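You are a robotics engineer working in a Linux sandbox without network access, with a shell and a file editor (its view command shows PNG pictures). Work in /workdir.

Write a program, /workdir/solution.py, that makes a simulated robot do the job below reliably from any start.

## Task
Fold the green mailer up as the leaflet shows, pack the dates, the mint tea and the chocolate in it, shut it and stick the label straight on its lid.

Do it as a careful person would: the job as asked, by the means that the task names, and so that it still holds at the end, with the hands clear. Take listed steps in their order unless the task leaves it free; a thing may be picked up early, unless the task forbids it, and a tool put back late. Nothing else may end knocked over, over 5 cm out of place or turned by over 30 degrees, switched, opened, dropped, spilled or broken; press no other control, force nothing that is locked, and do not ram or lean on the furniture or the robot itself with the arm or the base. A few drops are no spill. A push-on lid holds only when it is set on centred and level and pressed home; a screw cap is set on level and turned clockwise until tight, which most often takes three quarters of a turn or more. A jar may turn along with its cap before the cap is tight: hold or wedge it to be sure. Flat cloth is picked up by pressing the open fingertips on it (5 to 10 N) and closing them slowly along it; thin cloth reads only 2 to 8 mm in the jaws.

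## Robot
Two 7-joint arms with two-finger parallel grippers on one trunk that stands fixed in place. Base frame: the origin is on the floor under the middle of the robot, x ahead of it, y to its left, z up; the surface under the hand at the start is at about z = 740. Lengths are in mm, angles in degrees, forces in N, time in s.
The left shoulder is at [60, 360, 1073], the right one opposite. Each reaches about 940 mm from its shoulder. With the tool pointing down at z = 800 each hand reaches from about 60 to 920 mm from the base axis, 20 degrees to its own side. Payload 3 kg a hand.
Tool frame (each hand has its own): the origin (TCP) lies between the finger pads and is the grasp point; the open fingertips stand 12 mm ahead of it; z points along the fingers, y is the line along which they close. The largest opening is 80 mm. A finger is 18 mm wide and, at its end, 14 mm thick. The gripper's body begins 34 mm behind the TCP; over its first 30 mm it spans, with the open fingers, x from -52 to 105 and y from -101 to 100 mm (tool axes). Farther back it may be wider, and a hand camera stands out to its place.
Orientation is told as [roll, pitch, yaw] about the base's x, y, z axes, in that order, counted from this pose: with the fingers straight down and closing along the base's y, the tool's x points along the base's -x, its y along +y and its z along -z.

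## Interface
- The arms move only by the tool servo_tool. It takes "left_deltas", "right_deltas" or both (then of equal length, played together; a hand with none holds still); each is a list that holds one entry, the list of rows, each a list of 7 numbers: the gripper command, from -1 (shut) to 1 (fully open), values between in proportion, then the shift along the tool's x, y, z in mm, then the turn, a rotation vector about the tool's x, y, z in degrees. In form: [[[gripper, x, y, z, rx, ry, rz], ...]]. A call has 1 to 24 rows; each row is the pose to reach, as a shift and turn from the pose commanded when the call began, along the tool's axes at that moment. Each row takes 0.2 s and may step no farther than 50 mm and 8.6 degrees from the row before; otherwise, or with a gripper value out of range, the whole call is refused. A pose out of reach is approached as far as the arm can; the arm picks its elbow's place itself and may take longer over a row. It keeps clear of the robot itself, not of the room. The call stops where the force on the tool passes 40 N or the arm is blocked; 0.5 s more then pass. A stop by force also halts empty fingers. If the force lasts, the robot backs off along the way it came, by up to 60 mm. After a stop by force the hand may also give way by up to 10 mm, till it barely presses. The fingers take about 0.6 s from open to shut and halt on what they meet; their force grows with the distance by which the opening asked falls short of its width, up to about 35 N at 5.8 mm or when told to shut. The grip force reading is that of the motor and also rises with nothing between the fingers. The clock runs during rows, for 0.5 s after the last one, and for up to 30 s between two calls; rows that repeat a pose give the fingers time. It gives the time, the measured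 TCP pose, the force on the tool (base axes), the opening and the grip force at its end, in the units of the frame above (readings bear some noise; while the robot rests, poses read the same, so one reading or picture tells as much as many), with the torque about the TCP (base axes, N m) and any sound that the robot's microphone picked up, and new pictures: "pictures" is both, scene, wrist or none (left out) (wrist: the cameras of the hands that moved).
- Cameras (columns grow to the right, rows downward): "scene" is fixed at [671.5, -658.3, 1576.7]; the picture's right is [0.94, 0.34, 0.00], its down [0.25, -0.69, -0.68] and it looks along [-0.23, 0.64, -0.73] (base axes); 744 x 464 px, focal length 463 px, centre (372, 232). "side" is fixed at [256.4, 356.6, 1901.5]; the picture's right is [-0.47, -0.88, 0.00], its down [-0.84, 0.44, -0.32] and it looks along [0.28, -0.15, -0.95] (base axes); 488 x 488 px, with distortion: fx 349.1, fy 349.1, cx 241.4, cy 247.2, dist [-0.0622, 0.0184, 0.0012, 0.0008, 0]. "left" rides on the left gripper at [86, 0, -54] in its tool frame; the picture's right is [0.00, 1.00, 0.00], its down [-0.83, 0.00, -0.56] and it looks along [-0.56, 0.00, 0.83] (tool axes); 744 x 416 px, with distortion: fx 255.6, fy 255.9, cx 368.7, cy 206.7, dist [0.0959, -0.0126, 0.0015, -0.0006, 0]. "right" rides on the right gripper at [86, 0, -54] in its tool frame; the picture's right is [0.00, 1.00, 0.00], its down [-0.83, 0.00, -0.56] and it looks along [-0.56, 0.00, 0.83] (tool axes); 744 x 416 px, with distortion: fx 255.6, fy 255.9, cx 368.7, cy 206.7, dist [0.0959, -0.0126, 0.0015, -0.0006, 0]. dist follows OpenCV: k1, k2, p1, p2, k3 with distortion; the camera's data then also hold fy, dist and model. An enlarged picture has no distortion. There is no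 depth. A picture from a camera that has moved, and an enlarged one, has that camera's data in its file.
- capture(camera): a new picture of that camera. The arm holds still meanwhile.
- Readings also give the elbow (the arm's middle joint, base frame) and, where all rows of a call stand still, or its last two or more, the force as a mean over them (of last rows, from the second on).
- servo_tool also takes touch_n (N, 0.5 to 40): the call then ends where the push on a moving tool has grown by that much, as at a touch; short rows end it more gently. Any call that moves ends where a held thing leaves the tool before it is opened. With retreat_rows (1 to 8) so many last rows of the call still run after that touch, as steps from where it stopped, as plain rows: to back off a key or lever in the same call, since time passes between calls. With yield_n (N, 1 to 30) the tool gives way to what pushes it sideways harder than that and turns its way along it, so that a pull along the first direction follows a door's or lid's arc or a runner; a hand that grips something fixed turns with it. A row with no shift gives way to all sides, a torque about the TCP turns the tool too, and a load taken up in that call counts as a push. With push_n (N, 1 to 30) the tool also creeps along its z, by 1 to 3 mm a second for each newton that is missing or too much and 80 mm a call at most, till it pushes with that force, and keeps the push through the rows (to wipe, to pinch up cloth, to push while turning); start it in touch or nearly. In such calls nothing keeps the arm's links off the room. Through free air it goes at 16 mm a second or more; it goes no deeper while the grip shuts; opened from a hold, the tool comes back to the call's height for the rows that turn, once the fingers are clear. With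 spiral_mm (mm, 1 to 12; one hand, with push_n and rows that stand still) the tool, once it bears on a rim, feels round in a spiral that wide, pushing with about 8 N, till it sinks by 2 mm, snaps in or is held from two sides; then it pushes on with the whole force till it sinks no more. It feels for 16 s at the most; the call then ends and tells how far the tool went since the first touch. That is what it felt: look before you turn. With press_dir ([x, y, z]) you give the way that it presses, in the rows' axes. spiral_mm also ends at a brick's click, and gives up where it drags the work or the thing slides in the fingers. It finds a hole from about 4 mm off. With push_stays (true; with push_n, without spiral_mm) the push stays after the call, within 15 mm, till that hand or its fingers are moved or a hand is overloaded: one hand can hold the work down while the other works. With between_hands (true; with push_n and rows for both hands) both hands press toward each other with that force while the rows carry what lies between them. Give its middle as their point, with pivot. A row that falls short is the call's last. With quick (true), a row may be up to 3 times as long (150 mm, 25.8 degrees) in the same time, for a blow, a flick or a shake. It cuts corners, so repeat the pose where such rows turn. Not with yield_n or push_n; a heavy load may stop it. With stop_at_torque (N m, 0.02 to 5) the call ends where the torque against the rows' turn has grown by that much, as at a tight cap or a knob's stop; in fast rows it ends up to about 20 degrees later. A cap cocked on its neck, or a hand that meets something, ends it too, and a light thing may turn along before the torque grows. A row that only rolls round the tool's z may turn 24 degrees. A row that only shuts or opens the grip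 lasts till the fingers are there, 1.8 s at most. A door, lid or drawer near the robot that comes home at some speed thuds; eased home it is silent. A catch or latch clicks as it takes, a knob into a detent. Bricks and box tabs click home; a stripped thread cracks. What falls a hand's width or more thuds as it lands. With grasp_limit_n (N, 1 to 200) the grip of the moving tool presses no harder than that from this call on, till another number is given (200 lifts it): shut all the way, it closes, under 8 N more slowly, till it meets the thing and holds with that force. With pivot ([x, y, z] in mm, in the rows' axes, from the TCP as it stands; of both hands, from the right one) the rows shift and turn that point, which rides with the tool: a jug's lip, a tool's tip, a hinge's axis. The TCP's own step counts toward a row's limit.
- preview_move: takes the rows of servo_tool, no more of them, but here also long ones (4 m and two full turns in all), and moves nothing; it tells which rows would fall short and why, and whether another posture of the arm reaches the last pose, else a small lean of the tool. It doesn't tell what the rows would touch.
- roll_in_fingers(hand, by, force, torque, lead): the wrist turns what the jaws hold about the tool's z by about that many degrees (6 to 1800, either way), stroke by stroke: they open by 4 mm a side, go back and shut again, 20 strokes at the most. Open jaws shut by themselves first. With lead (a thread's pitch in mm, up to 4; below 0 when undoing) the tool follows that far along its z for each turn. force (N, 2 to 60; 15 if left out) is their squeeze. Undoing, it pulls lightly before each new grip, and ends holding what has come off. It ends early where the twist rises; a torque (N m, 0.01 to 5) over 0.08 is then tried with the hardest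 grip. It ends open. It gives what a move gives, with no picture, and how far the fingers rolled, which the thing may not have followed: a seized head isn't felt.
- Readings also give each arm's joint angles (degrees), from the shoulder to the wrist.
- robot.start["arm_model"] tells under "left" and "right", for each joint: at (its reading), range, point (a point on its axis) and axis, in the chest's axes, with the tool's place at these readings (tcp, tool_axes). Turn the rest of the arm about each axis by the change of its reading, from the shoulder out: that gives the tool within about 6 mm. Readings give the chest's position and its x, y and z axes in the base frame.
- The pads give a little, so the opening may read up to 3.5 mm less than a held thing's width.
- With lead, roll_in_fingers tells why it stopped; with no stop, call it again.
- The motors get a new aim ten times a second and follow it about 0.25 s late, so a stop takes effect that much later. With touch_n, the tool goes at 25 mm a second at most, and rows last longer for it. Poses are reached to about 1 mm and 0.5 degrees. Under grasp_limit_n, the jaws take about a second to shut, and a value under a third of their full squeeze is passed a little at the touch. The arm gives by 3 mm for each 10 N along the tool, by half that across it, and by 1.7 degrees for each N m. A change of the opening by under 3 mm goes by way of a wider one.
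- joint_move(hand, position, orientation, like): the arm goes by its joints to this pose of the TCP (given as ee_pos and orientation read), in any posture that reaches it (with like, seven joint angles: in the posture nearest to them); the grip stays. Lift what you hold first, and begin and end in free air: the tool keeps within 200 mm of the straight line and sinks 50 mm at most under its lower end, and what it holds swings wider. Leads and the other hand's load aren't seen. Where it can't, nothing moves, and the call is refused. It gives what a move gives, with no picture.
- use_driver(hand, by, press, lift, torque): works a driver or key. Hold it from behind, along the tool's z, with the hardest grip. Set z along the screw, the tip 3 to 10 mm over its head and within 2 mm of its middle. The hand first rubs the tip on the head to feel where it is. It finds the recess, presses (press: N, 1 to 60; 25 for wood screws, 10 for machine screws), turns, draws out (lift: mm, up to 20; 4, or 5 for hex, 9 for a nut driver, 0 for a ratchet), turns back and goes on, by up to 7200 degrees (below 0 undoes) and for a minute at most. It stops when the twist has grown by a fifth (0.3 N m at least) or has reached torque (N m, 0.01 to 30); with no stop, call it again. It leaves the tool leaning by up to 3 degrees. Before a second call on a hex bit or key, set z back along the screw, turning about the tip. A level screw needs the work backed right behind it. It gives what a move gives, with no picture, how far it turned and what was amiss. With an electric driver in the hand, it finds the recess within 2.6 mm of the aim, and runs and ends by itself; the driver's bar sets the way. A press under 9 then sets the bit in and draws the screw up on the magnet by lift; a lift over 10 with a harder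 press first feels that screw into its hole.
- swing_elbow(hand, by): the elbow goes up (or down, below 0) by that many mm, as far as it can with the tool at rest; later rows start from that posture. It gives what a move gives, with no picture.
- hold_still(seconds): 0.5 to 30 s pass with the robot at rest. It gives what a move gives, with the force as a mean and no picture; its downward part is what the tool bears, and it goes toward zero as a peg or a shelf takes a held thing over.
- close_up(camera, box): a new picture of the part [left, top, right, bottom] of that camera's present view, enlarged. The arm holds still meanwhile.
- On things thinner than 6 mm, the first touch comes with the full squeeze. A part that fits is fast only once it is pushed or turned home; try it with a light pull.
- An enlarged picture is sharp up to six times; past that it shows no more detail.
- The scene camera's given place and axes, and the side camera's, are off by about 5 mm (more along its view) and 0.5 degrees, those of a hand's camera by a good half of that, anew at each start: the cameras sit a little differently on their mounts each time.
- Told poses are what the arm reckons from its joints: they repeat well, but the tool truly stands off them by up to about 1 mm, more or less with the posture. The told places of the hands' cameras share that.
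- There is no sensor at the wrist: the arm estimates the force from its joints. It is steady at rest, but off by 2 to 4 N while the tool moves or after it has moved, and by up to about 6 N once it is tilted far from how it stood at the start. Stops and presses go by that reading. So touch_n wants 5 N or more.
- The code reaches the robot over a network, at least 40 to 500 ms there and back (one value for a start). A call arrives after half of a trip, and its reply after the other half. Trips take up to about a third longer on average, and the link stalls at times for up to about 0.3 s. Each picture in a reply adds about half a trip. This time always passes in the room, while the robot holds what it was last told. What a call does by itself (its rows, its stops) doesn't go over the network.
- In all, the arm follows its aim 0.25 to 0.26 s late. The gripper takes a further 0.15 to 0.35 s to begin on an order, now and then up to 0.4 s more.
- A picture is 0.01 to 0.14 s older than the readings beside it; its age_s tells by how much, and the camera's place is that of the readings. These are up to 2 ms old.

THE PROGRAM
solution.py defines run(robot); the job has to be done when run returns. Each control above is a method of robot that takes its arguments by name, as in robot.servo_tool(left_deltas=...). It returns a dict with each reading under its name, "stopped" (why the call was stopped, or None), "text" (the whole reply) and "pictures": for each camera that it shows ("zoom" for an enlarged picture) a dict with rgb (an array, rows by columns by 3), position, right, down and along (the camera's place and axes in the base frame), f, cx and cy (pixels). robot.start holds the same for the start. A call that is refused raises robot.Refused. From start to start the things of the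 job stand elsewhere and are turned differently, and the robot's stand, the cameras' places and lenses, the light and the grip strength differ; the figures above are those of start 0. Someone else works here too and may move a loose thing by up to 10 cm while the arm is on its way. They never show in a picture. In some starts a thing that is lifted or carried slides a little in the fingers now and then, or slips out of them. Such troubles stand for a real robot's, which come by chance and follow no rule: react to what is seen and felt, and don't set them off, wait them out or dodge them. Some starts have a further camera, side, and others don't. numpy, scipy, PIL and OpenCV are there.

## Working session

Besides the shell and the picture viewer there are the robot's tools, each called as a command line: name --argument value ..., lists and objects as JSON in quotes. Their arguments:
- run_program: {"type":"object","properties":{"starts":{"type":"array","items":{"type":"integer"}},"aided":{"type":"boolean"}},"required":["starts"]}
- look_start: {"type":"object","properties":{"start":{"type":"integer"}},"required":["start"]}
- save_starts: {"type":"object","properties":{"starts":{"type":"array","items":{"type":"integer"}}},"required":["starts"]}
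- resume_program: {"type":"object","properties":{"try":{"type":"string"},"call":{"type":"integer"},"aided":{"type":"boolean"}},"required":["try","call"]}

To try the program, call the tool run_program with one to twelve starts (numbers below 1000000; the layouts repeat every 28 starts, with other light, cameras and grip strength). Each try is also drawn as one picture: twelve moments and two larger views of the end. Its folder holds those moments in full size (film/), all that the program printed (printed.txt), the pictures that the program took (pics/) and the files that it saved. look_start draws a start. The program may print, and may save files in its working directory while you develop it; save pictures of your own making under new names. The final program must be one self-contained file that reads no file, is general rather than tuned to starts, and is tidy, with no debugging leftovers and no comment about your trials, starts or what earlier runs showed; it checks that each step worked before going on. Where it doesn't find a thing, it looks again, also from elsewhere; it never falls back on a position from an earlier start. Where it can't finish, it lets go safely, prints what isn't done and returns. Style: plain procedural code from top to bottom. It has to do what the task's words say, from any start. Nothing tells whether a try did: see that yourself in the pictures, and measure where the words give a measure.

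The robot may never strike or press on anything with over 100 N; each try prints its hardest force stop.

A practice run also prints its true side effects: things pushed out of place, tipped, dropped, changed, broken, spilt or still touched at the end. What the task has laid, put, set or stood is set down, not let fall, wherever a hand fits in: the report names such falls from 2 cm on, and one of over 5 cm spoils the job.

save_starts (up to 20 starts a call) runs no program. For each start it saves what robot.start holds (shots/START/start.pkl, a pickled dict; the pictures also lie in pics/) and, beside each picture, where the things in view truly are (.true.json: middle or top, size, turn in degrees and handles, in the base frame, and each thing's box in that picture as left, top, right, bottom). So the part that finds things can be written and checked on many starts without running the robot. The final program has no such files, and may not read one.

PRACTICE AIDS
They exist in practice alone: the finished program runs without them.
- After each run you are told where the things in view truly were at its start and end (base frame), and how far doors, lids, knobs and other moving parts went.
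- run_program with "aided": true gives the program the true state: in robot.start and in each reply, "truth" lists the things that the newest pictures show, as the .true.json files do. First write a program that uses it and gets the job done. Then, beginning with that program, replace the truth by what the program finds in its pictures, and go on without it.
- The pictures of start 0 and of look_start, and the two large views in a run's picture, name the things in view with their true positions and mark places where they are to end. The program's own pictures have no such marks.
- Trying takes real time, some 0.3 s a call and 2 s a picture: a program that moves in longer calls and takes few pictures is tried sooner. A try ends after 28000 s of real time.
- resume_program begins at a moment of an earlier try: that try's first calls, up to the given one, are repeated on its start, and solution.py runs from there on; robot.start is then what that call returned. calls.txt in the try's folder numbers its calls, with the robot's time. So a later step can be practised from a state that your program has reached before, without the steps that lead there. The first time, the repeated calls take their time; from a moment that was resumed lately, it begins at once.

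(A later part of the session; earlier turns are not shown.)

```bash
cd /workdir; cat > summ.py <<'E'
import json,glob,pickle
for s in range(28):
    T={}
    for f in glob.glob(f'shots/{s}/pics/*.true.json'):
        for t in json.load(open(f))['things']: T[t['name']]=t
    d=pickle.load(open(f'shots/{s}/start.pkl','rb'))
    print('==',s, d['left_ee_pos'], d['right_ee_pos'], d['chest position'], list(d['pictures']))
    for n,t in T.items():
        if 'moves' in t: continue
        print('   ',n,t.get('centre',t.get('top')),t.get('size'),t.get('yaw'))
    if s==0: print([n for n in T])
    else: print([n for n in T if n not in T0])
    if s==0: T0=T
E
python3 summ.py
python3 -c "
from PIL import Image
W=Image.new('RGB',(744*3,464*4))
for i in range(12):
    W.paste(Image.open(f'shots/{i}/pics/000_scene.png'),(744*(i%3),464*(i//3)))
W.save('pics/m0.png')
"
```

```text
== 0 [494.1, 368.5, 1046.7] [482.3, -54.6, 1035.4] [0.1, -0.1, 1073.0] ['scene', 'right', 'left', 'side']
    green mailer [644.0, 0.0, 741.0] [206.0, 103.0, 3.0] 94.0
    dates [421.0, 379.0, 757.0] [120.0, 45.0, 16.0] 121.0
    green mailer inside [640.0, 0.0, 743.0] [162.0, 76.0] 94.0
    mint tea [494.0, 422.0, 757.0] [110.0, 46.0, 16.0] 121.0
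    chocolate [567.0, 465.0, 757.0] [120.0, 42.0, 16.0] 120.0
    label [514.0, -341.0, 815.0] [70.0, 70.0, 0.0] -64.0
    beige work board [494.0, 422.0, 744.0] [140.0, 250.0, 9.0] 121.0
['green mailer', 'dates', 'green mailer inside', 'mint tea', 'chocolate', 'label', 'green mailer lid', 'green mailer left lid wing', 'green mailer back wall', 'beige work board', 'green mailer tuck flap', 'green mailer left back ear', 'green mailer right lid wing', 'green mailer right back ear', 'green mailer left outer wall', 'green mailer left wall top']
== 1 [373.0, 358.9, 1010.2] [483.6, -40.7, 977.2] [-0.0, -0.0, 1073.1] ['scene', 'right', 'left', 'side']
    green mailer [430.0, 51.0, 741.0] [206.0, 103.0, 3.0] -73.0
    dates [588.0, 315.0, 757.0] [120.0, 45.0, 16.0] -164.0
    green mailer inside [433.0, 52.0, 743.0] [162.0, 76.0] -73.0
    mint tea [565.0, 397.0, 757.0] [110.0, 46.0, 16.0] -164.0
    chocolate [541.0, 478.0, 757.0] [120.0, 42.0, 16.0] -164.0
    label [448.0, -333.0, 815.0] [70.0, 70.0, 0.0] -82.0
['green mailer right outer wall', 'green mailer right wall top', 'green mailer right front ear', 'green mailer right inner wall', 'green mailer front wall', 'green mailer left inner wall']
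== 2 [457.0, 372.1, 1018.4] [554.9, -12.9, 977.0] [-0.2, 0.0, 1073.1] ['scene', 'right', 'left', 'side']
    green mailer [564.0, 95.0, 741.0] [206.0, 103.0, 3.0] -60.0
    dates [707.0, 394.0, 757.0] [120.0, 45.0, 16.0] -106.0
    green mailer inside [568.0, 97.0, 743.0] [162.0, 76.0] -60.0
    mint tea [626.0, 418.0, 757.0] [110.0, 46.0, 16.0] -106.0
    chocolate [544.0, 443.0, 757.0] [120.0, 42.0, 16.0] -106.0
    label [609.0, -311.0, 815.0] [70.0, 70.0, 0.0] -73.0
['green mailer right front ear', 'green mailer right outer wall', 'green mailer front wall', 'green mailer right wall top', 'green mailer right inner wall', 'green mailer left inner wall', 'green mailer left front ear']
== 3 [467.9, 389.5, 1011.1] [562.6, -125.1, 1052.2] [-0.2, 0.1, 1073.1] ['scene', 'right', 'left', 'side']
    green mailer [530.0, 12.0, 741.0] [206.0, 103.0, 3.0] -78.0
    dates [496.0, 490.0, 757.0] [120.0, 45.0, 16.0] 23.0
    green mailer inside [534.0, 13.0, 743.0] [162.0, 76.0] -78.0
    mint tea [529.0, 412.0, 757.0] [110.0, 46.0, 16.0] 23.0
    chocolate [561.0, 333.0, 757.0] [120.0, 42.0, 16.0] 23.0
    label [590.0, -355.0, 815.0] [70.0, 70.0, 0.0] -106.0
    beige work board [529.0, 412.0, 744.0] [140.0, 250.0, 9.0] 23.0
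['green mailer right outer wall', 'green mailer right wall top', 'green mailer left inner wall', 'green mailer right inner wall', 'green mailer right front ear', 'green mailer front wall']
== 4 [553.0, 291.2, 1056.3] [642.7, -147.9, 1015.7] [0.1, 0.1, 1073.1] ['scene', 'right', 'left', 'side']
    green mailer [580.0, -25.0, 741.0] [206.0, 103.0, 3.0] -110.0
    dates [539.0, 414.0, 757.0] [120.0, 45.0, 16.0] 74.0
    green mailer inside [584.0, -26.0, 743.0] [162.0, 76.0] -110.0
    mint tea [621.0, 391.0, 757.0] [110.0, 46.0, 16.0] 74.0
    chocolate [702.0, 367.0, 757.0] [120.0, 42.0, 16.0] 74.0
    label [573.0, -372.0, 815.0] [70.0, 70.0, 0.0] -103.0
    beige work board [621.0, 391.0, 744.0] [140.0, 250.0, 9.0] 74.0
['green mailer right outer wall', 'green mailer right wall top', 'green mailer right inner wall', 'green mailer right front ear']
== 5 [376.7, 419.6, 1028.1] [524.4, 0.5, 997.3] [-0.0, 0.0, 1072.9] ['scene', 'right', 'left', 'side']
    green mailer [445.0, 16.0, 741.0] [206.0, 103.0, 3.0] -88.0
    dates [592.0, 603.0, 757.0] [120.0, 45.0, 16.0] -13.0
    green mailer inside [449.0, 16.0, 743.0] [162.0, 76.0] -88.0
    mint tea [573.0, 520.0, 757.0] [110.0, 46.0, 16.0] -13.0
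    chocolate [553.0, 438.0, 757.0] [120.0, 42.0, 16.0] -13.0
    label [482.0, -319.0, 815.0] [70.0, 70.0, 0.0] -104.0
['green mailer right outer wall', 'green mailer front wall']
== 6 [485.2, 326.9, 1013.7] [407.8, -48.1, 1078.8] [0.0, -0.0, 1073.1] ['scene', 'right', 'left', 'side']
    green mailer [390.0, 9.0, 741.0] [206.0, 103.0, 3.0] -77.0
    dates [599.0, 433.0, 757.0] [120.0, 45.0, 16.0] -7.0
    green mailer inside [394.0, 10.0, 743.0] [162.0, 76.0] -77.0
    mint tea [589.0, 349.0, 757.0] [110.0, 46.0, 16.0] -7.0
    chocolate [579.0, 265.0, 757.0] [120.0, 42.0, 16.0] -7.0
    label [490.0, -306.0, 815.0] [70.0, 70.0, 0.0] -82.0
    beige work board [589.0, 349.0, 744.0] [140.0, 250.0, 9.0] -7.0
['green mailer left inner wall', 'green mailer right outer wall', 'green mailer front wall']
== 7 [432.8, 387.0, 980.1] [482.6, -53.2, 1027.9] [0.1, 0.0, 1073.2] ['scene', 'right', 'left', 'side']
    green mailer [523.0, -4.0, 741.0] [206.0, 103.0, 3.0] -116.0
    dates [614.0, 397.0, 757.0] [120.0, 45.0, 16.0] -113.0
    green mailer inside [527.0, -6.0, 743.0] [162.0, 76.0] -116.0
    mint tea [535.0, 429.0, 757.0] [110.0, 46.0, 16.0] -113.0
    chocolate [457.0, 462.0, 757.0] [120.0, 42.0, 16.0] -113.0
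    label [538.0, -263.0, 815.0] [70.0, 70.0, 0.0] -115.0
    beige work board [535.0, 429.0, 744.0] [140.0, 250.0, 9.0] -113.0
['green mailer right outer wall', 'green mailer right front ear', 'green mailer front wall', 'green mailer right wall top', 'green mailer right inner wall', 'green mailer left front ear']
== 8 [502.7, 454.7, 995.6] [579.0, -13.4, 997.5] [-0.1, 0.0, 1073.0] ['scene', 'right', 'left', 'side']
    green mailer [606.0, 13.0, 741.0] [206.0, 103.0, 3.0] 64.0
    dates [530.0, 392.0, 757.0] [120.0, 45.0, 16.0] 173.0
    green mailer inside [603.0, 15.0, 743.0] [162.0, 76.0] 64.0
    mint tea [541.0, 476.0, 757.0] [110.0, 46.0, 16.0] 173.0
    chocolate [551.0, 560.0, 757.0] [120.0, 42.0, 16.0] 173.0
    label [431.0, -315.0, 815.0] [70.0, 70.0, 0.0] -81.0
    beige work board [541.0, 476.0, 744.0] [140.0, 250.0, 9.0] 173.0
['green mailer front wall', 'green mailer left front ear', 'green mailer right outer wall']
== 9 [585.6, 382.0, 1021.6] [617.5, -166.0, 999.3] [0.0, -0.1, 1073.0] ['scene', 'right', 'left', 'side']
    green mailer [439.0, -92.0, 741.0] [206.0, 103.0, 3.0] -70.0
    dates [527.0, 272.0, 757.0] [120.0, 45.0, 16.0] 162.0
    green mailer inside [443.0, -91.0, 743.0] [162.0, 76.0] -70.0
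    mint tea [554.0, 352.0, 757.0] [110.0, 46.0, 16.0] 162.0
    chocolate [581.0, 433.0, 757.0] [120.0, 42.0, 16.0] 162.0
    label [450.0, -420.0, 815.0] [70.0, 70.0, 0.0] -84.0
    beige work board [554.0, 352.0, 744.0] [140.0, 250.0, 9.0] 162.0
    leaflet [796.0, 314.0, 873.0] [420.0, 193.0, 265.0] -91.0
['leaflet', 'green mailer right outer wall', 'green mailer right wall top', 'green mailer right inner wall']
== 10 [422.8, 351.5, 1050.4] [664.4, -135.5, 989.6] [-0.1, 0.0, 1072.9] ['scene', 'right', 'left', 'side']
    green mailer [595.0, 55.0, 741.0] [206.0, 103.0, 3.0] -72.0
    dates [630.0, 406.0, 757.0] [120.0, 45.0, 16.0] -83.0
    green mailer inside [599.0, 57.0, 743.0] [162.0, 76.0] -72.0
    mint tea [546.0, 396.0, 757.0] [110.0, 46.0, 16.0] -83.0
    chocolate [461.0, 385.0, 757.0] [120.0, 42.0, 16.0] -83.0
    label [527.0, -306.0, 815.0] [70.0, 70.0, 0.0] -85.0
    label feeder [575.0, -302.0, 777.0] [120.0, 118.0, 75.0] -85.0
    beige work board [546.0, 396.0, 744.0] [140.0, 250.0, 9.0] -83.0
['green mailer right inner wall', 'green mailer right wall top', 'green mailer right outer wall', 'green mailer right front ear', 'label feeder', 'green mailer front wall']
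== 11 [463.1, 354.3, 997.0] [483.4, -39.4, 983.7] [0.0, 0.1, 1072.9] ['scene', 'right', 'left', 'side']
    green mailer [529.0, 5.0, 741.0] [206.0, 103.0, 3.0] -56.0
    dates [602.0, 381.0, 757.0] [120.0, 45.0, 16.0] -138.0
    green mailer inside [533.0, 7.0, 743.0] [162.0, 76.0] -56.0
    mint tea [545.0, 444.0, 757.0] [110.0, 46.0, 16.0] -138.0
    chocolate [488.0, 506.0, 757.0] [120.0, 42.0, 16.0] -138.0
    label [543.0, -359.0, 815.0] [70.0, 70.0, 0.0] -63.0
    beige work board [545.0, 444.0, 744.0] [140.0, 250.0, 9.0] -138.0
['green mailer front wall', 'green mailer right front ear', 'green mailer left front ear', 'green mailer right outer wall', 'green mailer right wall top', 'green mailer left inner wall']
== 12 [591.3, 257.8, 1074.8] [548.4, -138.9, 979.2] [-0.1, 0.0, 1072.9] ['scene', 'right', 'left', 'side']
    green mailer [566.0, -14.0, 741.0] [206.0, 103.0, 3.0] -96.0
    dates [754.0, 376.0, 757.0] [120.0, 45.0, 16.0] -1.0
    green mailer inside [570.0, -14.0, 743.0] [162.0, 76.0] -96.0
    mint tea [753.0, 291.0, 757.0] [110.0, 46.0, 16.0] -1.0
    chocolate [752.0, 206.0, 757.0] [120.0, 42.0, 16.0] -1.0
    label [609.0, -347.0, 815.0] [70.0, 70.0, 0.0] -120.0
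    label feeder [651.0, -371.0, 777.0] [120.0, 118.0, 75.0] -120.0
['green mailer right outer wall', 'green mailer right wall top', 'green mailer right front ear', 'green mailer right inner wall', 'green mailer front wall', 'label feeder']
== 13 [459.5, 371.0, 1054.7] [623.3, -169.2, 1068.5] [-0.1, 0.0, 1073.0] ['scene', 'right', 'left', 'side']
    green mailer [556.0, 11.0, 741.0] [206.0, 103.0, 3.0] -118.0
    dates [582.0, 441.0, 757.0] [120.0, 45.0, 16.0] -32.0
    green mailer inside [559.0, 10.0, 743.0] [162.0, 76.0] -118.0
    mint tea [537.0, 369.0, 757.0] [110.0, 46.0, 16.0] -32.0
    chocolate [492.0, 297.0, 757.0] [120.0, 42.0, 16.0] -32.0
    label [538.0, -418.0, 815.0] [70.0, 70.0, 0.0] -110.0
    beige work board [537.0, 369.0, 744.0] [140.0, 250.0, 9.0] -32.0
['green mailer right outer wall', 'green mailer right wall top', 'green mailer right inner wall', 'green mailer left front ear']
== 14 [554.9, 314.7, 994.4] [609.3, -132.6, 1083.4] [0.1, 0.0, 1073.0] ['scene', 'right', 'left', 'side']
    green mailer [539.0, -32.0, 741.0] [206.0, 103.0, 3.0] -76.0
    dates [529.0, 437.0, 757.0] [120.0, 45.0, 16.0] 36.0
    green mailer inside [543.0, -31.0, 743.0] [162.0, 76.0] -76.0
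    mint tea [579.0, 369.0, 757.0] [110.0, 46.0, 16.0] 36.0
    chocolate [630.0, 300.0, 757.0] [120.0, 42.0, 16.0] 36.0
    label [573.0, -436.0, 815.0] [70.0, 70.0, 0.0] -73.0
    beige work board [579.0, 369.0, 744.0] [140.0, 250.0, 9.0] 36.0
['green mailer left inner wall', 'green mailer right outer wall', 'green mailer right wall top', 'green mailer right inner wall']
== 15 [523.2, 386.6, 1006.2] [675.5, -107.4, 1042.8] [0.1, 0.1, 1072.9] ['scene', 'right', 'left', 'side']
    green mailer [561.0, 6.0, 741.0] [206.0, 103.0, 3.0] -66.0
    dates [596.0, 366.0, 757.0] [120.0, 45.0, 16.0] -89.0
    green mailer inside [564.0, 8.0, 743.0] [162.0, 76.0] -66.0
    mint tea [511.0, 365.0, 757.0] [110.0, 46.0, 16.0] -89.0
    chocolate [426.0, 364.0, 757.0] [120.0, 42.0, 16.0] -89.0
    label [480.0, -450.0, 815.0] [70.0, 70.0, 0.0] -71.0
    beige work board [511.0, 365.0, 744.0] [140.0, 250.0, 9.0] -89.0
['green mailer right outer wall', 'green mailer right wall top', 'green mailer right inner wall', 'green mailer left inner wall', 'green mailer right front ear']
== 16 [647.9, 244.3, 1017.4] [627.0, -205.0, 1021.6] [-0.1, 0.1, 1073.0] ['scene', 'right', 'left', 'side']
    green mailer [602.0, -81.0, 741.0] [206.0, 103.0, 3.0] -118.0
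    dates [564.0, 394.0, 757.0] [120.0, 45.0, 16.0] 4.0
    green mailer inside [606.0, -83.0, 743.0] [162.0, 76.0] -118.0
    mint tea [569.0, 310.0, 757.0] [110.0, 46.0, 16.0] 4.0
    chocolate [574.0, 225.0, 757.0] [120.0, 42.0, 16.0] 4.0
    label [571.0, -457.0, 815.0] [70.0, 70.0, 0.0] -123.0
    leaflet [822.0, 291.0, 873.0] [420.0, 193.0, 265.0] -75.0
    beige work board [569.0, 310.0, 744.0] [140.0, 250.0, 9.0] 4.0
['leaflet', 'green mailer right outer wall', 'green mailer right wall top', 'green mailer left inner wall', 'green mailer right inner wall']
== 17 [474.5, 408.1, 1058.2] [408.5, -33.5, 1085.0] [0.1, 0.0, 1073.0] ['scene', 'right', 'left', 'side']
    green mailer [548.0, 129.0, 741.0] [206.0, 103.0, 3.0] -78.0
    dates [692.0, 506.0, 757.0] [120.0, 45.0, 16.0] -91.0
    green mailer inside [552.0, 130.0, 743.0] [162.0, 76.0] -78.0
    mint tea [607.0, 508.0, 757.0] [110.0, 46.0, 16.0] -91.0
    chocolate [522.0, 510.0, 757.0] [120.0, 42.0, 16.0] -91.0
    label [533.0, -280.0, 815.0] [70.0, 70.0, 0.0] -104.0
    beige work board [607.0, 508.0, 744.0] [140.0, 250.0, 9.0] -91.0
['green mailer left inner wall', 'green mailer right front ear', 'green mailer left front ear', 'green mailer front wall', 'green mailer right outer wall', 'green mailer right wall top']
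== 18 [391.7, 380.8, 1030.8] [607.5, 28.5, 1023.8] [0.0, 0.1, 1073.1] ['scene', 'right', 'left', 'side']
    green mailer [475.0, 122.0, 741.0] [206.0, 103.0, 3.0] -63.0
    dates [484.0, 504.0, 757.0] [120.0, 45.0, 16.0] 66.0
    green mailer inside [479.0, 124.0, 743.0] [162.0, 76.0] -63.0
    mint tea [562.0, 469.0, 757.0] [110.0, 46.0, 16.0] 66.0
    chocolate [639.0, 434.0, 757.0] [120.0, 42.0, 16.0] 66.0
    label [528.0, -293.0, 815.0] [70.0, 70.0, 0.0] -127.0
['green mailer right outer wall', 'green mailer right wall top', 'green mailer left inner wall', 'green mailer right inner wall', 'green mailer right front ear']
== 19 [232.1, 615.7, 1080.8] [667.2, -152.5, 1024.2] [-0.0, 0.1, 1073.0] ['scene', 'right', 'left', 'side']
    green mailer [559.0, 16.0, 741.0] [206.0, 103.0, 3.0] -66.0
    dates [624.0, 380.0, 757.0] [120.0, 45.0, 16.0] 151.0
    green mailer inside [562.0, 18.0, 743.0] [162.0, 76.0] -66.0
    mint tea [666.0, 454.0, 757.0] [110.0, 46.0, 16.0] 151.0
    chocolate [707.0, 529.0, 757.0] [120.0, 42.0, 16.0] 151.0
    label [649.0, -408.0, 815.0] [70.0, 70.0, 0.0] -76.0
    label feeder [696.0, -396.0, 777.0] [120.0, 118.0, 75.0] -76.0
['green mailer right wall top', 'green mailer right inner wall', 'green mailer right outer wall', 'green mailer right front ear', 'label feeder', 'green mailer front wall']
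== 20 [425.4, 396.3, 996.0] [533.9, -40.5, 1045.9] [-0.1, -0.0, 1073.1] ['scene', 'right', 'left', 'side']
    green mailer [592.0, 91.0, 741.0] [206.0, 103.0, 3.0] -119.0
    dates [620.0, 380.0, 757.0] [120.0, 45.0, 16.0] -153.0
    green mailer inside [595.0, 89.0, 743.0] [162.0, 76.0] -119.0
    mint tea [582.0, 456.0, 757.0] [110.0, 46.0, 16.0] -153.0
    chocolate [544.0, 532.0, 757.0] [120.0, 42.0, 16.0] -153.0
    label [625.0, -308.0, 815.0] [70.0, 70.0, 0.0] -108.0
    beige work board [582.0, 456.0, 744.0] [140.0, 250.0, 9.0] -153.0
['green mailer right outer wall', 'green mailer right wall top', 'green mailer right inner wall', 'green mailer right front ear', 'green mailer left front ear', 'green mailer front wall']
== 21 [457.6, 491.7, 998.4] [483.6, -42.3, 1037.0] [0.0, 0.1, 1073.1] ['scene', 'right', 'left', 'side']
    green mailer [571.0, 132.0, 741.0] [206.0, 103.0, 3.0] 127.0
    dates [627.0, 370.0, 757.0] [120.0, 45.0, 16.0] -166.0
    green mailer inside [568.0, 129.0, 743.0] [162.0, 76.0] 127.0
    mint tea [607.0, 453.0, 757.0] [110.0, 46.0, 16.0] -166.0
    chocolate [587.0, 535.0, 757.0] [120.0, 42.0, 16.0] -166.0
    label [519.0, -329.0, 815.0] [70.0, 70.0, 0.0] -100.0
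    beige work board [607.0, 453.0, 744.0] [140.0, 250.0, 9.0] -166.0
['green mailer right inner wall', 'green mailer right wall top', 'green mailer right front ear']
== 22 [478.1, 287.6, 981.1] [566.9, -258.1, 1021.3] [-0.1, -0.0, 1073.0] ['scene', 'right', 'left', 'side']
    green mailer [608.0, -91.0, 741.0] [206.0, 103.0, 3.0] -107.0
    dates [492.0, 386.0, 757.0] [120.0, 45.0, 16.0] 58.0
    green mailer inside [612.0, -92.0, 743.0] [162.0, 76.0] -107.0
    mint tea [564.0, 342.0, 757.0] [110.0, 46.0, 16.0] 58.0
    chocolate [636.0, 297.0, 757.0] [120.0, 42.0, 16.0] 58.0
    label [527.0, -460.0, 815.0] [70.0, 70.0, 0.0] -69.0
    beige work board [564.0, 342.0, 744.0] [140.0, 250.0, 9.0] 58.0
    label feeder [572.0, -443.0, 777.0] [120.0, 118.0, 75.0] -69.0
['green mailer right wall top', 'green mailer right outer wall', 'green mailer right inner wall', 'green mailer right front ear', 'label feeder', 'green mailer front wall']
== 23 [480.5, 256.4, 1017.1] [574.5, -154.0, 1048.9] [-0.0, 0.0, 1072.9] ['scene', 'right', 'left', 'side']
    green mailer [551.0, -90.0, 741.0] [206.0, 103.0, 3.0] -124.0
    dates [479.0, 438.0, 757.0] [120.0, 45.0, 16.0] 29.0
    green mailer inside [554.0, -92.0, 743.0] [162.0, 76.0] -124.0
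    mint tea [520.0, 364.0, 757.0] [110.0, 46.0, 16.0] 29.0
    chocolate [561.0, 289.0, 757.0] [120.0, 42.0, 16.0] 29.0
    label [520.0, -434.0, 815.0] [70.0, 70.0, 0.0] -96.0
    beige work board [520.0, 364.0, 744.0] [140.0, 250.0, 9.0] 29.0
['green mailer right outer wall', 'green mailer front wall', 'green mailer right wall top', 'green mailer left front ear', 'green mailer right front ear']
== 24 [443.5, 323.3, 992.1] [528.6, -124.2, 1021.7] [0.1, 0.0, 1072.9] ['scene', 'right', 'left', 'side']
    green mailer [406.0, -34.0, 741.0] [206.0, 103.0, 3.0] -116.0
    dates [592.0, 343.0, 757.0] [120.0, 45.0, 16.0] -110.0
    green mailer inside [410.0, -35.0, 743.0] [162.0, 76.0] -116.0
    mint tea [512.0, 373.0, 757.0] [110.0, 46.0, 16.0] -110.0
    chocolate [432.0, 402.0, 757.0] [120.0, 42.0, 16.0] -110.0
    label [453.0, -409.0, 815.0] [70.0, 70.0, 0.0] -117.0
    beige work board [512.0, 373.0, 744.0] [140.0, 250.0, 9.0] -110.0
['green mailer left inner wall']
== 25 [547.4, 392.0, 1069.5] [631.2, -109.4, 1036.5] [-0.1, -0.0, 1073.1] ['scene', 'right', 'left', 'side']
    green mailer [501.0, -42.0, 741.0] [206.0, 103.0, 3.0] -93.0
    dates [560.0, 454.0, 757.0] [120.0, 45.0, 16.0] 14.0
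    green mailer inside [505.0, -42.0, 743.0] [162.0, 76.0] -93.0
    mint tea [581.0, 372.0, 757.0] [110.0, 46.0, 16.0] 14.0
    chocolate [601.0, 289.0, 757.0] [120.0, 42.0, 16.0] 14.0
    label [585.0, -425.0, 815.0] [70.0, 70.0, 0.0] -108.0
    beige work board [581.0, 372.0, 744.0] [140.0, 250.0, 9.0] 14.0
['green mailer right outer wall', 'green mailer right wall top']
== 26 [424.5, 360.5, 1005.3] [594.6, -26.4, 1067.3] [-0.2, -0.1, 1073.0] ['scene', 'right', 'left', 'side']
    green mailer [502.0, 25.0, 741.0] [206.0, 103.0, 3.0] -66.0
    dates [592.0, 597.0, 757.0] [120.0, 45.0, 16.0] -11.0
    green mailer inside [506.0, 26.0, 743.0] [162.0, 76.0] -66.0
    mint tea [576.0, 513.0, 757.0] [110.0, 46.0, 16.0] -11.0
    chocolate [559.0, 430.0, 757.0] [120.0, 42.0, 16.0] -11.0
    label [573.0, -310.0, 815.0] [70.0, 70.0, 0.0] -74.0
    beige work board [576.0, 513.0, 744.0] [140.0, 250.0, 9.0] -11.0
['green mailer left inner wall', 'green mailer right outer wall', 'green mailer right wall top']
== 27 [441.0, 276.9, 1056.7] [616.7, -118.0, 991.2] [-0.0, 0.0, 1073.0] ['scene', 'right', 'left', 'side']
    green mailer [525.0, -3.0, 741.0] [206.0, 103.0, 3.0] -74.0
    dates [472.0, 378.0, 757.0] [120.0, 45.0, 16.0] 105.0
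    green mailer inside [528.0, -2.0, 743.0] [162.0, 76.0] -74.0
    mint tea [554.0, 401.0, 757.0] [110.0, 46.0, 16.0] 105.0
    chocolate [636.0, 423.0, 757.0] [120.0, 42.0, 16.0] 105.0
    label [566.0, -367.0, 815.0] [70.0, 70.0, 0.0] -102.0
['green mailer right outer wall', 'green mailer right wall top', 'green mailer right inner wall', 'green mailer right front ear', 'green mailer front wall', 'green mailer left inner wall']
```

View /workdir/pics/m0.png

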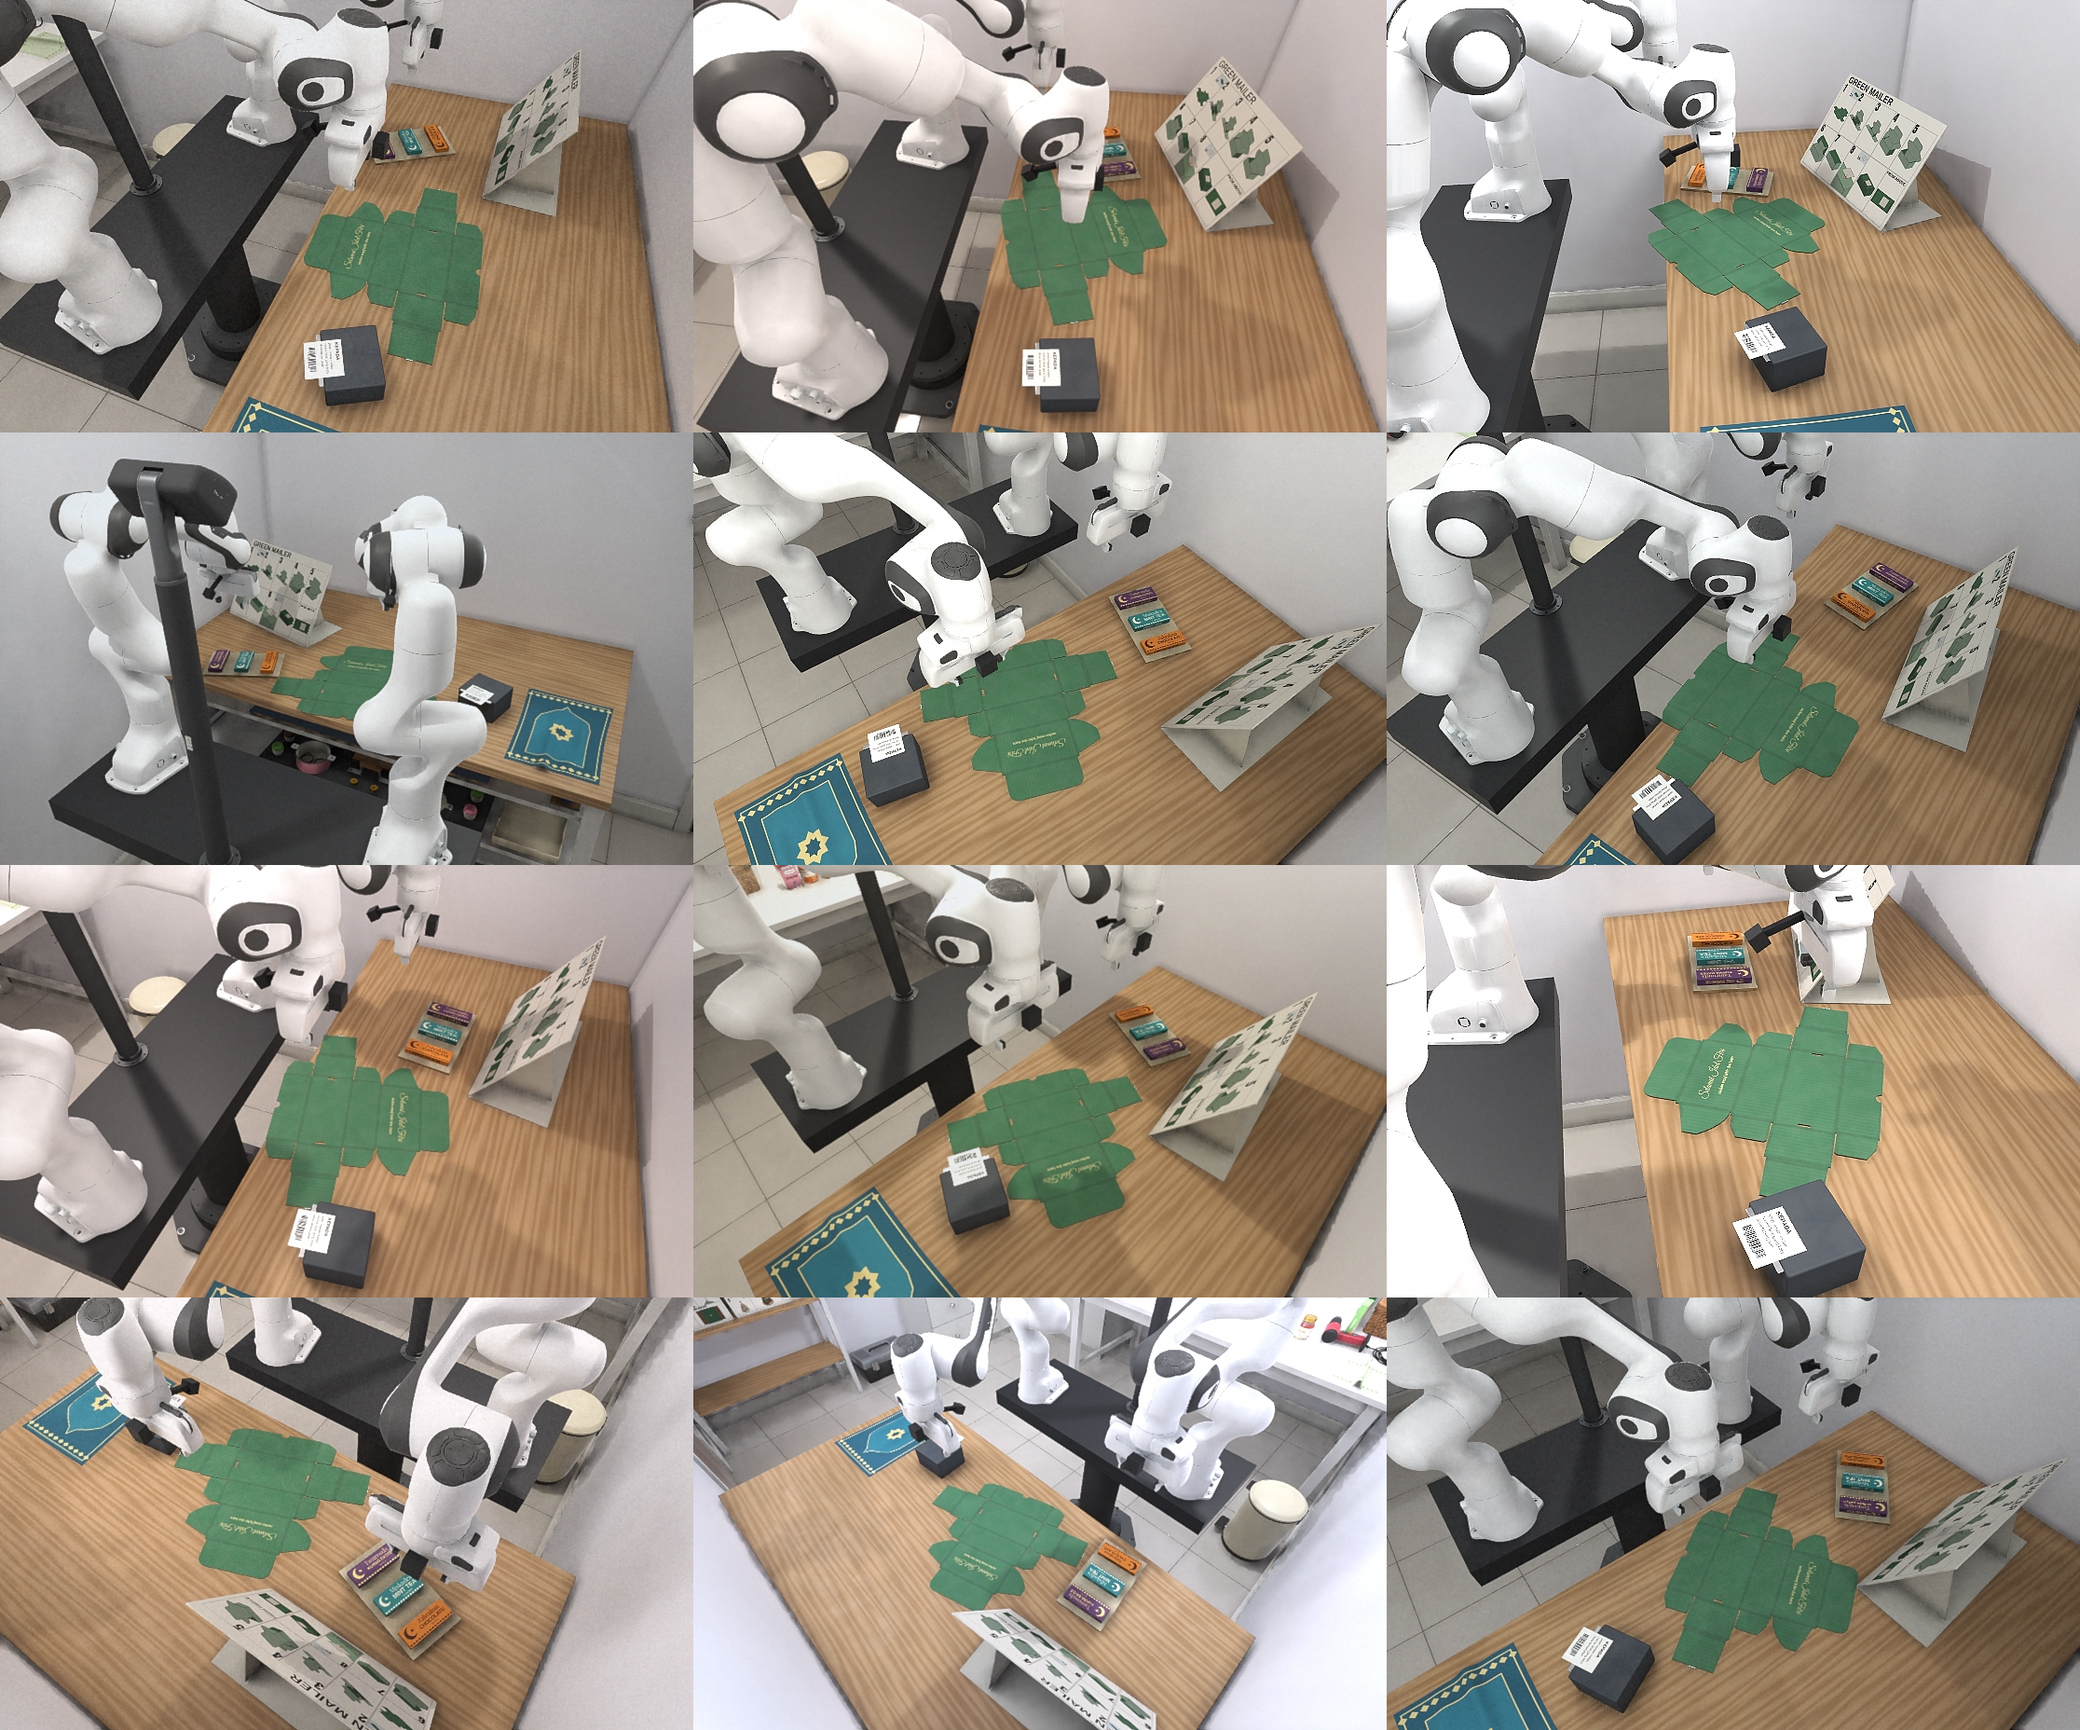

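```bash
cd /workdir; cat > solution.py <<'E'
import numpy as np, json
from PIL import Image
def run(robot):
    def sv(r,n,k='zoom'):
        p=r['pictures'][k]
        Image.fromarray(p['rgb']).save(n+'.png')
        json.dump({a:(np.asarray(b).tolist()) for a,b in p.items() if a!='rgb'},open(n+'.json','w'))
    print([m for m in dir(robot) if not m.startswith('_')])
    r=robot.joint_move(hand='left',position=[600,420,1050],orientation=[0,-25,0])
    print(r['text'])
    r=robot.capture(camera='left'); sv(r,'L0','left')
    for t in r['truth']['things'] if isinstance(r['truth'],dict) else r['truth']: print(t)
    r=robot.close_up(camera='scene',box=[435,70,610,240]); sv(r,'leaf')
    r=robot.close_up(camera='scene',box=[280,100,400,220]); sv(r,'hand')
    r=robot.close_up(camera='scene',box=[360,320,490,430]); sv(r,'feeder')
    r=robot.joint_move(hand='right',position=[680,120,1100],orientation=[0,30,0])
    print(r['text'])
    r=robot.capture(camera='right'); sv(r,'R0','right')
    for t in r['truth']['things'] if isinstance(r['truth'],dict) else r['truth']: print(t)
    for i,(x,y) in enumerate([(150,0),(372,0),(150,208),(372,208)]):
        r=robot.close_up(camera='right',box=[x,y,x+222,y+208]); sv(r,f'Rz{i}')
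    r=robot.close_up(camera='left',box=[150,0,600,300]); sv(r,'Lz')
E
```

```text
(no output)
```

run_program --starts '[2]' --aided true

```text
start 2: the program crashed; ended at 4 s after 6 calls; force stops 0; side effects: none; picture: runs/003_start2/film.png
truly, at the start (base frame, mm): green mailer middle [564.0, 95.0, 741.0], turned -60.0 degrees; dates middle [707.0, 394.0, 757.0], turned -106.0 degrees; green mailer inside top [568.0, 97.0, 743.0], turned -60.0 degrees; mint tea middle [626.0, 418.0, 757.0], turned -106.0 degrees; chocolate middle [544.0, 443.0, 757.0], turned -106.0 degrees; label middle [609.0, -311.0, 815.0], turned -73.0 degrees; green mailer right front ear middle [551.0, -55.0, 741.0], turned to -0.0 degrees (shut 90.0, open 0.0); green mailer right outer wall middle [634.0, -26.0, 741.0], turned to -0.0 degrees (shut 90.0, open 0.0); green mailer front wall middle [488.0, 51.0, 741.0], turned to -0.0 degrees (shut 90.0, open 0.0); green mailer right wall top middle [654.0, -61.0, 741.0], turned to 0.0 degrees (shut 90.0, open 0.0); green mailer right inner wall middle [674.0, -95.0, 741.0], turned to 0.0 degrees (shut 90.0, open 0.0); green mailer right back ear middle [701.0, 32.0, 741.0], turned to 0.0 degrees (shut 90.0, open 0.0); green mailer left inner wall middle [455.0, 284.0, 741.0], turned to 0.0 degrees (shut 90.0, open 0.0); green mailer back wall middle [641.0, 139.0, 741.0], turned to -0.0 degrees (shut 90.0, open 0.0); green mailer left wall top middle [475.0, 251.0, 741.0], turned to 0.0 degrees (shut 90.0, open 0.0); green mailer left front ear middle [428.0, 158.0, 741.0], turned to -0.0 degrees (shut 90.0, open 0.0)
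truly, at the end (base frame, mm): green mailer middle [564.0, 95.0, 741.0], turned -60.0 degrees; dates middle [707.0, 394.0, 757.0], turned -106.0 degrees; green mailer inside top [568.0, 97.0, 743.0], turned -60.0 degrees; mint tea middle [626.0, 418.0, 757.0], turned -106.0 degrees; chocolate middle [544.0, 443.0, 757.0], turned -106.0 degrees; label middle [609.0, -311.0, 815.0], turned -73.0 degrees; green mailer right front ear middle [551.0, -55.0, 741.0], turned to -0.0 degrees (shut 90.0, open 0.0); green mailer right outer wall middle [634.0, -26.0, 741.0], turned to -0.0 degrees (shut 90.0, open 0.0); green mailer front wall middle [488.0, 51.0, 741.0], turned to -0.0 degrees (shut 90.0, open 0.0); green mailer right wall top middle [654.0, -61.0, 741.0], turned to 0.0 degrees (shut 90.0, open 0.0); green mailer right inner wall middle [674.0, -95.0, 741.0], turned to 0.0 degrees (shut 90.0, open 0.0); green mailer right back ear middle [701.0, 32.0, 741.0], turned to 0.0 degrees (shut 90.0, open 0.0); green mailer back wall middle [641.0, 139.0, 741.0], turned to -0.0 degrees (shut 90.0, open 0.0); beige work board middle [626.0, 418.0, 744.0], turned -106.0 degrees; green mailer left front ear middle [428.0, 158.0, 741.0], turned to -0.0 degrees (shut 90.0, open 0.0); green mailer right lid wing middle [774.0, 79.0, 741.0], turned to 0.0 degrees (shut 90.0, open 0.0)
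truly, parts that move: green mailer right front ear turns from 90 (shut) to 0 (open) degrees: -0 at the start, -0 to -0 on the way, -0 at the end; green mailer right outer wall turns from 90 (shut) to 0 (open) degrees: -0 at the start, -0 to -0 on the way, -0 at the end; green mailer front wall turns from 90 (shut) to 0 (open) degrees: -0 at the start, -0 to -0 on the way, -0 at the end; green mailer right wall top turns from 90 (shut) to 0 (open) degrees: 0 at the start, 0 to 0 on the way, 0 at the end; green mailer right inner wall turns from 90 (shut) to 0 (open) degrees: 0 at the start, 0 to 0 on the way, 0 at the end; green mailer right back ear turns from 90 (shut) to 0 (open) degrees: 0 at the start, 0 to 0 on the way, 0 at the end; green mailer left inner wall turns from 90 (shut) to 0 (open) degrees: 0 at the start, 0 to 0 on the way, 0 at the end; green mailer back wall turns from 90 (shut) to 0 (open) degrees: -0 at the start, -0 to -0 on the way, -0 at the end
'axis': [-0.87, -0.5, 0.0], 'pivot': [537.0, -36.0, 741.0], 'now': -0.0, 'shut_open': [90.0, 0.0]}
{'name': 'green mailer right outer wall', 'centre': [634.0, -26.0, 741.0], 'moves': 'turns', 'axis': [-0.87, -0.5, 0.0], 'pivot': [616.0, 5.0, 741.0], 'now': -0.0, 'shut_open': [90.0, 0.0]}
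{'name': 'green mailer front wall', 'centre': [488.0, 51.0, 741.0], 'moves': 'turns', 'axis': [-0.5, 0.87, 0.0], 'pivot': [520.0, 69.0, 741.0], 'now': -0.0, 'shut_open': [90.0, 0.0]}
{'name': 'green mailer right wall top', 'centre': [654.0, -61.0, 741.0], 'moves': 'turns', 'axis': [-0.87, -0.5, 0.0], 'pivot': [652.0, -58.0, 741.0], 'now': 0.0, 'shut_open': [90.0, 0.0]}
{'name': 'green mailer right inner wall', 'centre': [674.0, -95.0, 741.0], 'handles': [[688.0, -119.0, 741.0]], 'moves': 'turns', 'axis': [-0.87, -0.5, 0.0], 'pivot': [656.0, -64.0, 741.0], 'now': 0.0, 'shut_open': [90.0, 0.0]}
{'name': 'green mailer right back ear', 'centre': [701.0, 32.0, 741.0], 'handles': [[706.0, 15.0, 741.0]], 'moves': 'turns', 'axis': [-0.87, -0.5, 0.0], 'pivot': [691.0, 53.0, 741.0], 'now': 0.0, 'shut_open': [90.0, 0.0]}
{'name': 'green mailer back wall', 'centre': [641.0, 139.0, 741.0], 'moves': 'turns', 'axis': [0.5, -0.87, 0.0], 'pivot': [609.0, 121.0, 741.0], 'now': -0.0, 'shut_open': [90.0, 0.0]}
{'name': 'beige work board', 'centre': [626.0, 418.0, 744.0], 'size': [140.0, 250.0, 9.0], 'yaw': -106.0, 'tilt': 0, 'foot_top_z': [740.0, 749.0]}
{'name': 'green mailer left front ear', 'centre': [428.0, 158.0, 741.0], 'handles': [[423.0, 174.0, 741.0]], 'moves': 'turns', 'axis': [0.87, 0.5, 0.0], 'pivot': [438.0, 137.0, 741.0], 'now': -0.0, 'shut_open': [90.0, 0.0]}
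{'name': 'green mailer right lid wing', 'centre': [774.0, 79.0, 741.0], 'handles': [[796.0, 58.0, 741.0]], 'moves': 'turns', 'axis': [-0.87, -0.5, 0.0], 'pivot': [760.0, 101.0, 741.0], 'now': 0.0, 'shut_open': [90.0, 0.0]}
Traceback (most recent call last):
  File "solution.py", line 16, in run
    r=robot.joint_move(hand='right',position=[680,120,1100],orientation=[0,30,0])
Refused: it found no way there; nothing moved
```

```bash
cd /workdir; ls -R runs/003_start2; head -c 2500 runs/003_start2/printed.txt; cat runs/003_start2/calls.txt; python3 -c "
from PIL import Image
for n in ['leaf','hand','feeder','L0']:
    print(Image.open(f'runs/003_start2/{n}.png').size)
"
```

```text
runs/003_start2:
L0.json
L0.png
calls.txt
feeder.json
feeder.png
film
film.png
hand.json
hand.png
leaf.json
leaf.png
pics
printed.txt
solution.py

runs/003_start2/film:
00_0s.png
01_0s.png
02_0s.png
03_0s.png
04_0s.png
05_0s.png
06_4s.png
07_4s.png
08_4s.png
09_4s.png
10_4s.png
11_4s.png

runs/003_start2/pics:
000_left.json
000_left.png
000_right.json
000_right.png
000_scene.json
000_scene.png
000_side.json
000_side.png
002_left.json
002_left.png
003_zoom.json
003_zoom.png
004_zoom.json
004_zoom.png
005_zoom.json
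005_zoom.png
['Refused', 'start']
clock: 1.5
left_ee_pos: [600.5, 420.0, 1050.0]
left_orientation: [0.1, -24.8, -0.1]
left_contact_force: [-0.9, 0.4, 2.0]
left_ft_torque: [-0.18, -0.1, 0.04]
left_grip_width: 80.0
left_grasp_force: 0.0
left_joint angles: [-8.1, -8.1, 1.8, 140.1, 7.1, 23.5, -12.3]
left_elbow: [97.1, 363.2, 1397.0]
right_ee_pos: [555.1, -13.0, 977.0]
right_orientation: [0.0, 0.0, 0.0]
right_contact_force: [0.0, 0.1, -0.6]
right_ft_torque: [0.01, -0.03, 0.03]
right_grip_width: 80.0
right_grasp_force: 0.1
right_joint angles: [30.6, 15.4, 4.6, 112.8, -1.5, 51.8, 36.1]
right_elbow: [196.8, -271.0, 1356.0]
chest position: [-0.1, 0.0, 1073.1]
chest axes: [[1.0, 0.0, -0.0001], [0.0, 1.0, 0.0], [0.0001, 0.0, 1.0]]
{'name': 'green mailer', 'centre': [564.0, 95.0, 741.0], 'size': [206.0, 103.0, 3.0], 'yaw': -60.0, 'tilt': 0, 'foot_top_z': [740.0, 743.0]}
{'name': 'dates', 'centre': [707.0, 394.0, 757.0], 'size': [120.0, 45.0, 16.0], 'yaw': -106.0, 'tilt': 0, 'foot_top_z': [749.0, 765.0]}
{'name': 'green mailer inside', 'top': [568.0, 97.0, 743.0], 'size': [162.0, 76.0], 'yaw': -60.0}
{'name': 'mint tea', 'centre': [626.0, 418.0, 757.0], 'size': [110.0, 46.0, 16.0], 'yaw': -106.0, 'tilt': 0, 'foot_top_z': [749.0, 765.0]}
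{'name': 'chocolate', 'centre': [544.0, 443.0, 757.0], 'size': [120.0, 42.0, 16.0], 'yaw': -106.0, 'tilt': 0, 'foot_top_z': [749.0, 765.0]}
{'name': 'label', 'centre': [609.0, -311.0, 815.0], 'size': [70.0, 70.0, 0.0], 'yaw': -73.0, 'tilt': 0, 'foot_top_z': [815.0, 816.0]}
{'name': 'green mailer right front ear', 'centre': [551.0, -55.0, 741.0], 'handles': [[562.0, -67.0, 741.0]], 'moves': 'turns', 'axis': [-0.87, -0.5, 0.0], 'pivot': [537.0, -36.0, 741.0], 'now': -0.0, 'shut_open': [90.0, 0.0]}
{'name': 'green mailer right outer wall', 'centre': [634.0, -26.0, 741.0], 'moves': 'turns', 'axis': [-0.87, -0.5, 0.0], 'pivot': [616.0, 5.0, 741.0], 'now': -0.0, 'shut_open': [90.0, 0.0]}
{'name': 'green mailer front wall', 'centre': [488.0, 51.0, 741.0], 'moves': 'turns', 'axis': [-0.5, 0.87, 0.0], 'pivot': [520.0, 69.0, 741.0], 'now': -0.0, 'shut_open': [90.0, 0.0]}
{'name': 'green mailer right wall top', 'centre': [654.0, -61.0, 741.0], 'moves': 'turns', 'axis': [-0.87, -0.5, 0.0], 'pivot': [652.0, -58.0, 741.0], 'now': 0.0, 'shut_open': [90.0, 0.0]}
{'name': 'green mailer right inner wall', 'centre': [674.0, -95.0, 741.0], 'handles': [[688.0, -119.0, 741.0]], 'moves': 'turns', 'axis': [-0.87, -0.5, 0.0], 'pivot': [656.0, -64.0, 741.0], 'now': 0.0, 'shu1 1.5 s joint_move
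2 1.8 s capture
3 2.4 s close_up
4 2.9 s close_up
5 3.5 s close_up
(744, 464)
(744, 464)
(744, 464)
(744, 416)
```

View /workdir/runs/003_start2/leaf.png

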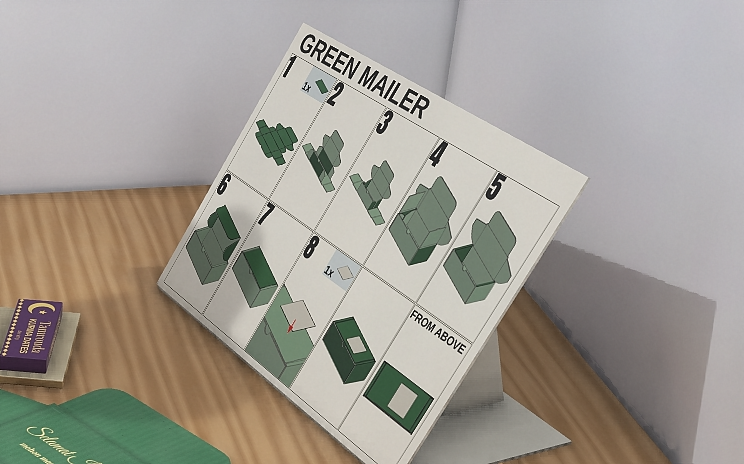

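View /workdir/runs/003_start2/L0.png

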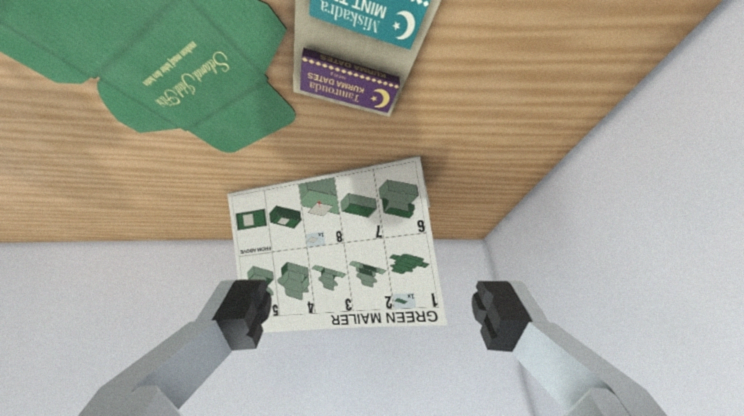

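```bash
cd /workdir; cat > solution.py <<'E'
import numpy as np, json
from PIL import Image
def run(robot):
    def sv(r,n,k='zoom'):
        p=r['pictures'][k]
        Image.fromarray(p['rgb']).save(n+'.png')
        json.dump({a:(np.asarray(b).tolist()) for a,b in p.items() if a!='rgb'},open(n+'.json','w'))
    r=robot.joint_move(hand='left',position=[640,420,1080],orientation=[0,-45,0])
    r=robot.capture(camera='left'); sv(r,'L0','left')
    for i in range(3):
        for j in range(3):
            r=robot.close_up(camera='left',box=[215+i*78,55+j*55,215+i*78+124,55+j*55+69]); sv(r,f'Lz{i}{j}')
    r=robot.joint_move(hand='left',position=[450,450,1080],orientation=[0,0,0])
    r=robot.joint_move(hand='right',position=[620,100,1050],orientation=[0,15,30])
    r=robot.capture(camera='right'); sv(r,'R0','right')
    for i in range(3):
        for j in range(4):
            r=robot.close_up(camera='right',box=[100+i*170,j*95,100+i*170+210,j*95+118]); sv(r,f'Rz{i}{j}')
    r=robot.joint_move(hand='right',position=[540,-330,930],orientation=[0,-20,17])
    r=robot.capture(camera='right'); sv(r,'F0','right')
    r=robot.close_up(camera='right',box=[250,100,500,240]); sv(r,f'F1')
    r=robot.joint_move(hand='right',position=[500,-340,830],orientation=[0,-50,17])
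    r=robot.capture(camera='right'); sv(r,'F2','right')
    r=robot.close_up(camera='right',box=[250,150,500,290]); sv(r,f'F3')
E
```

```text
(no output)
```

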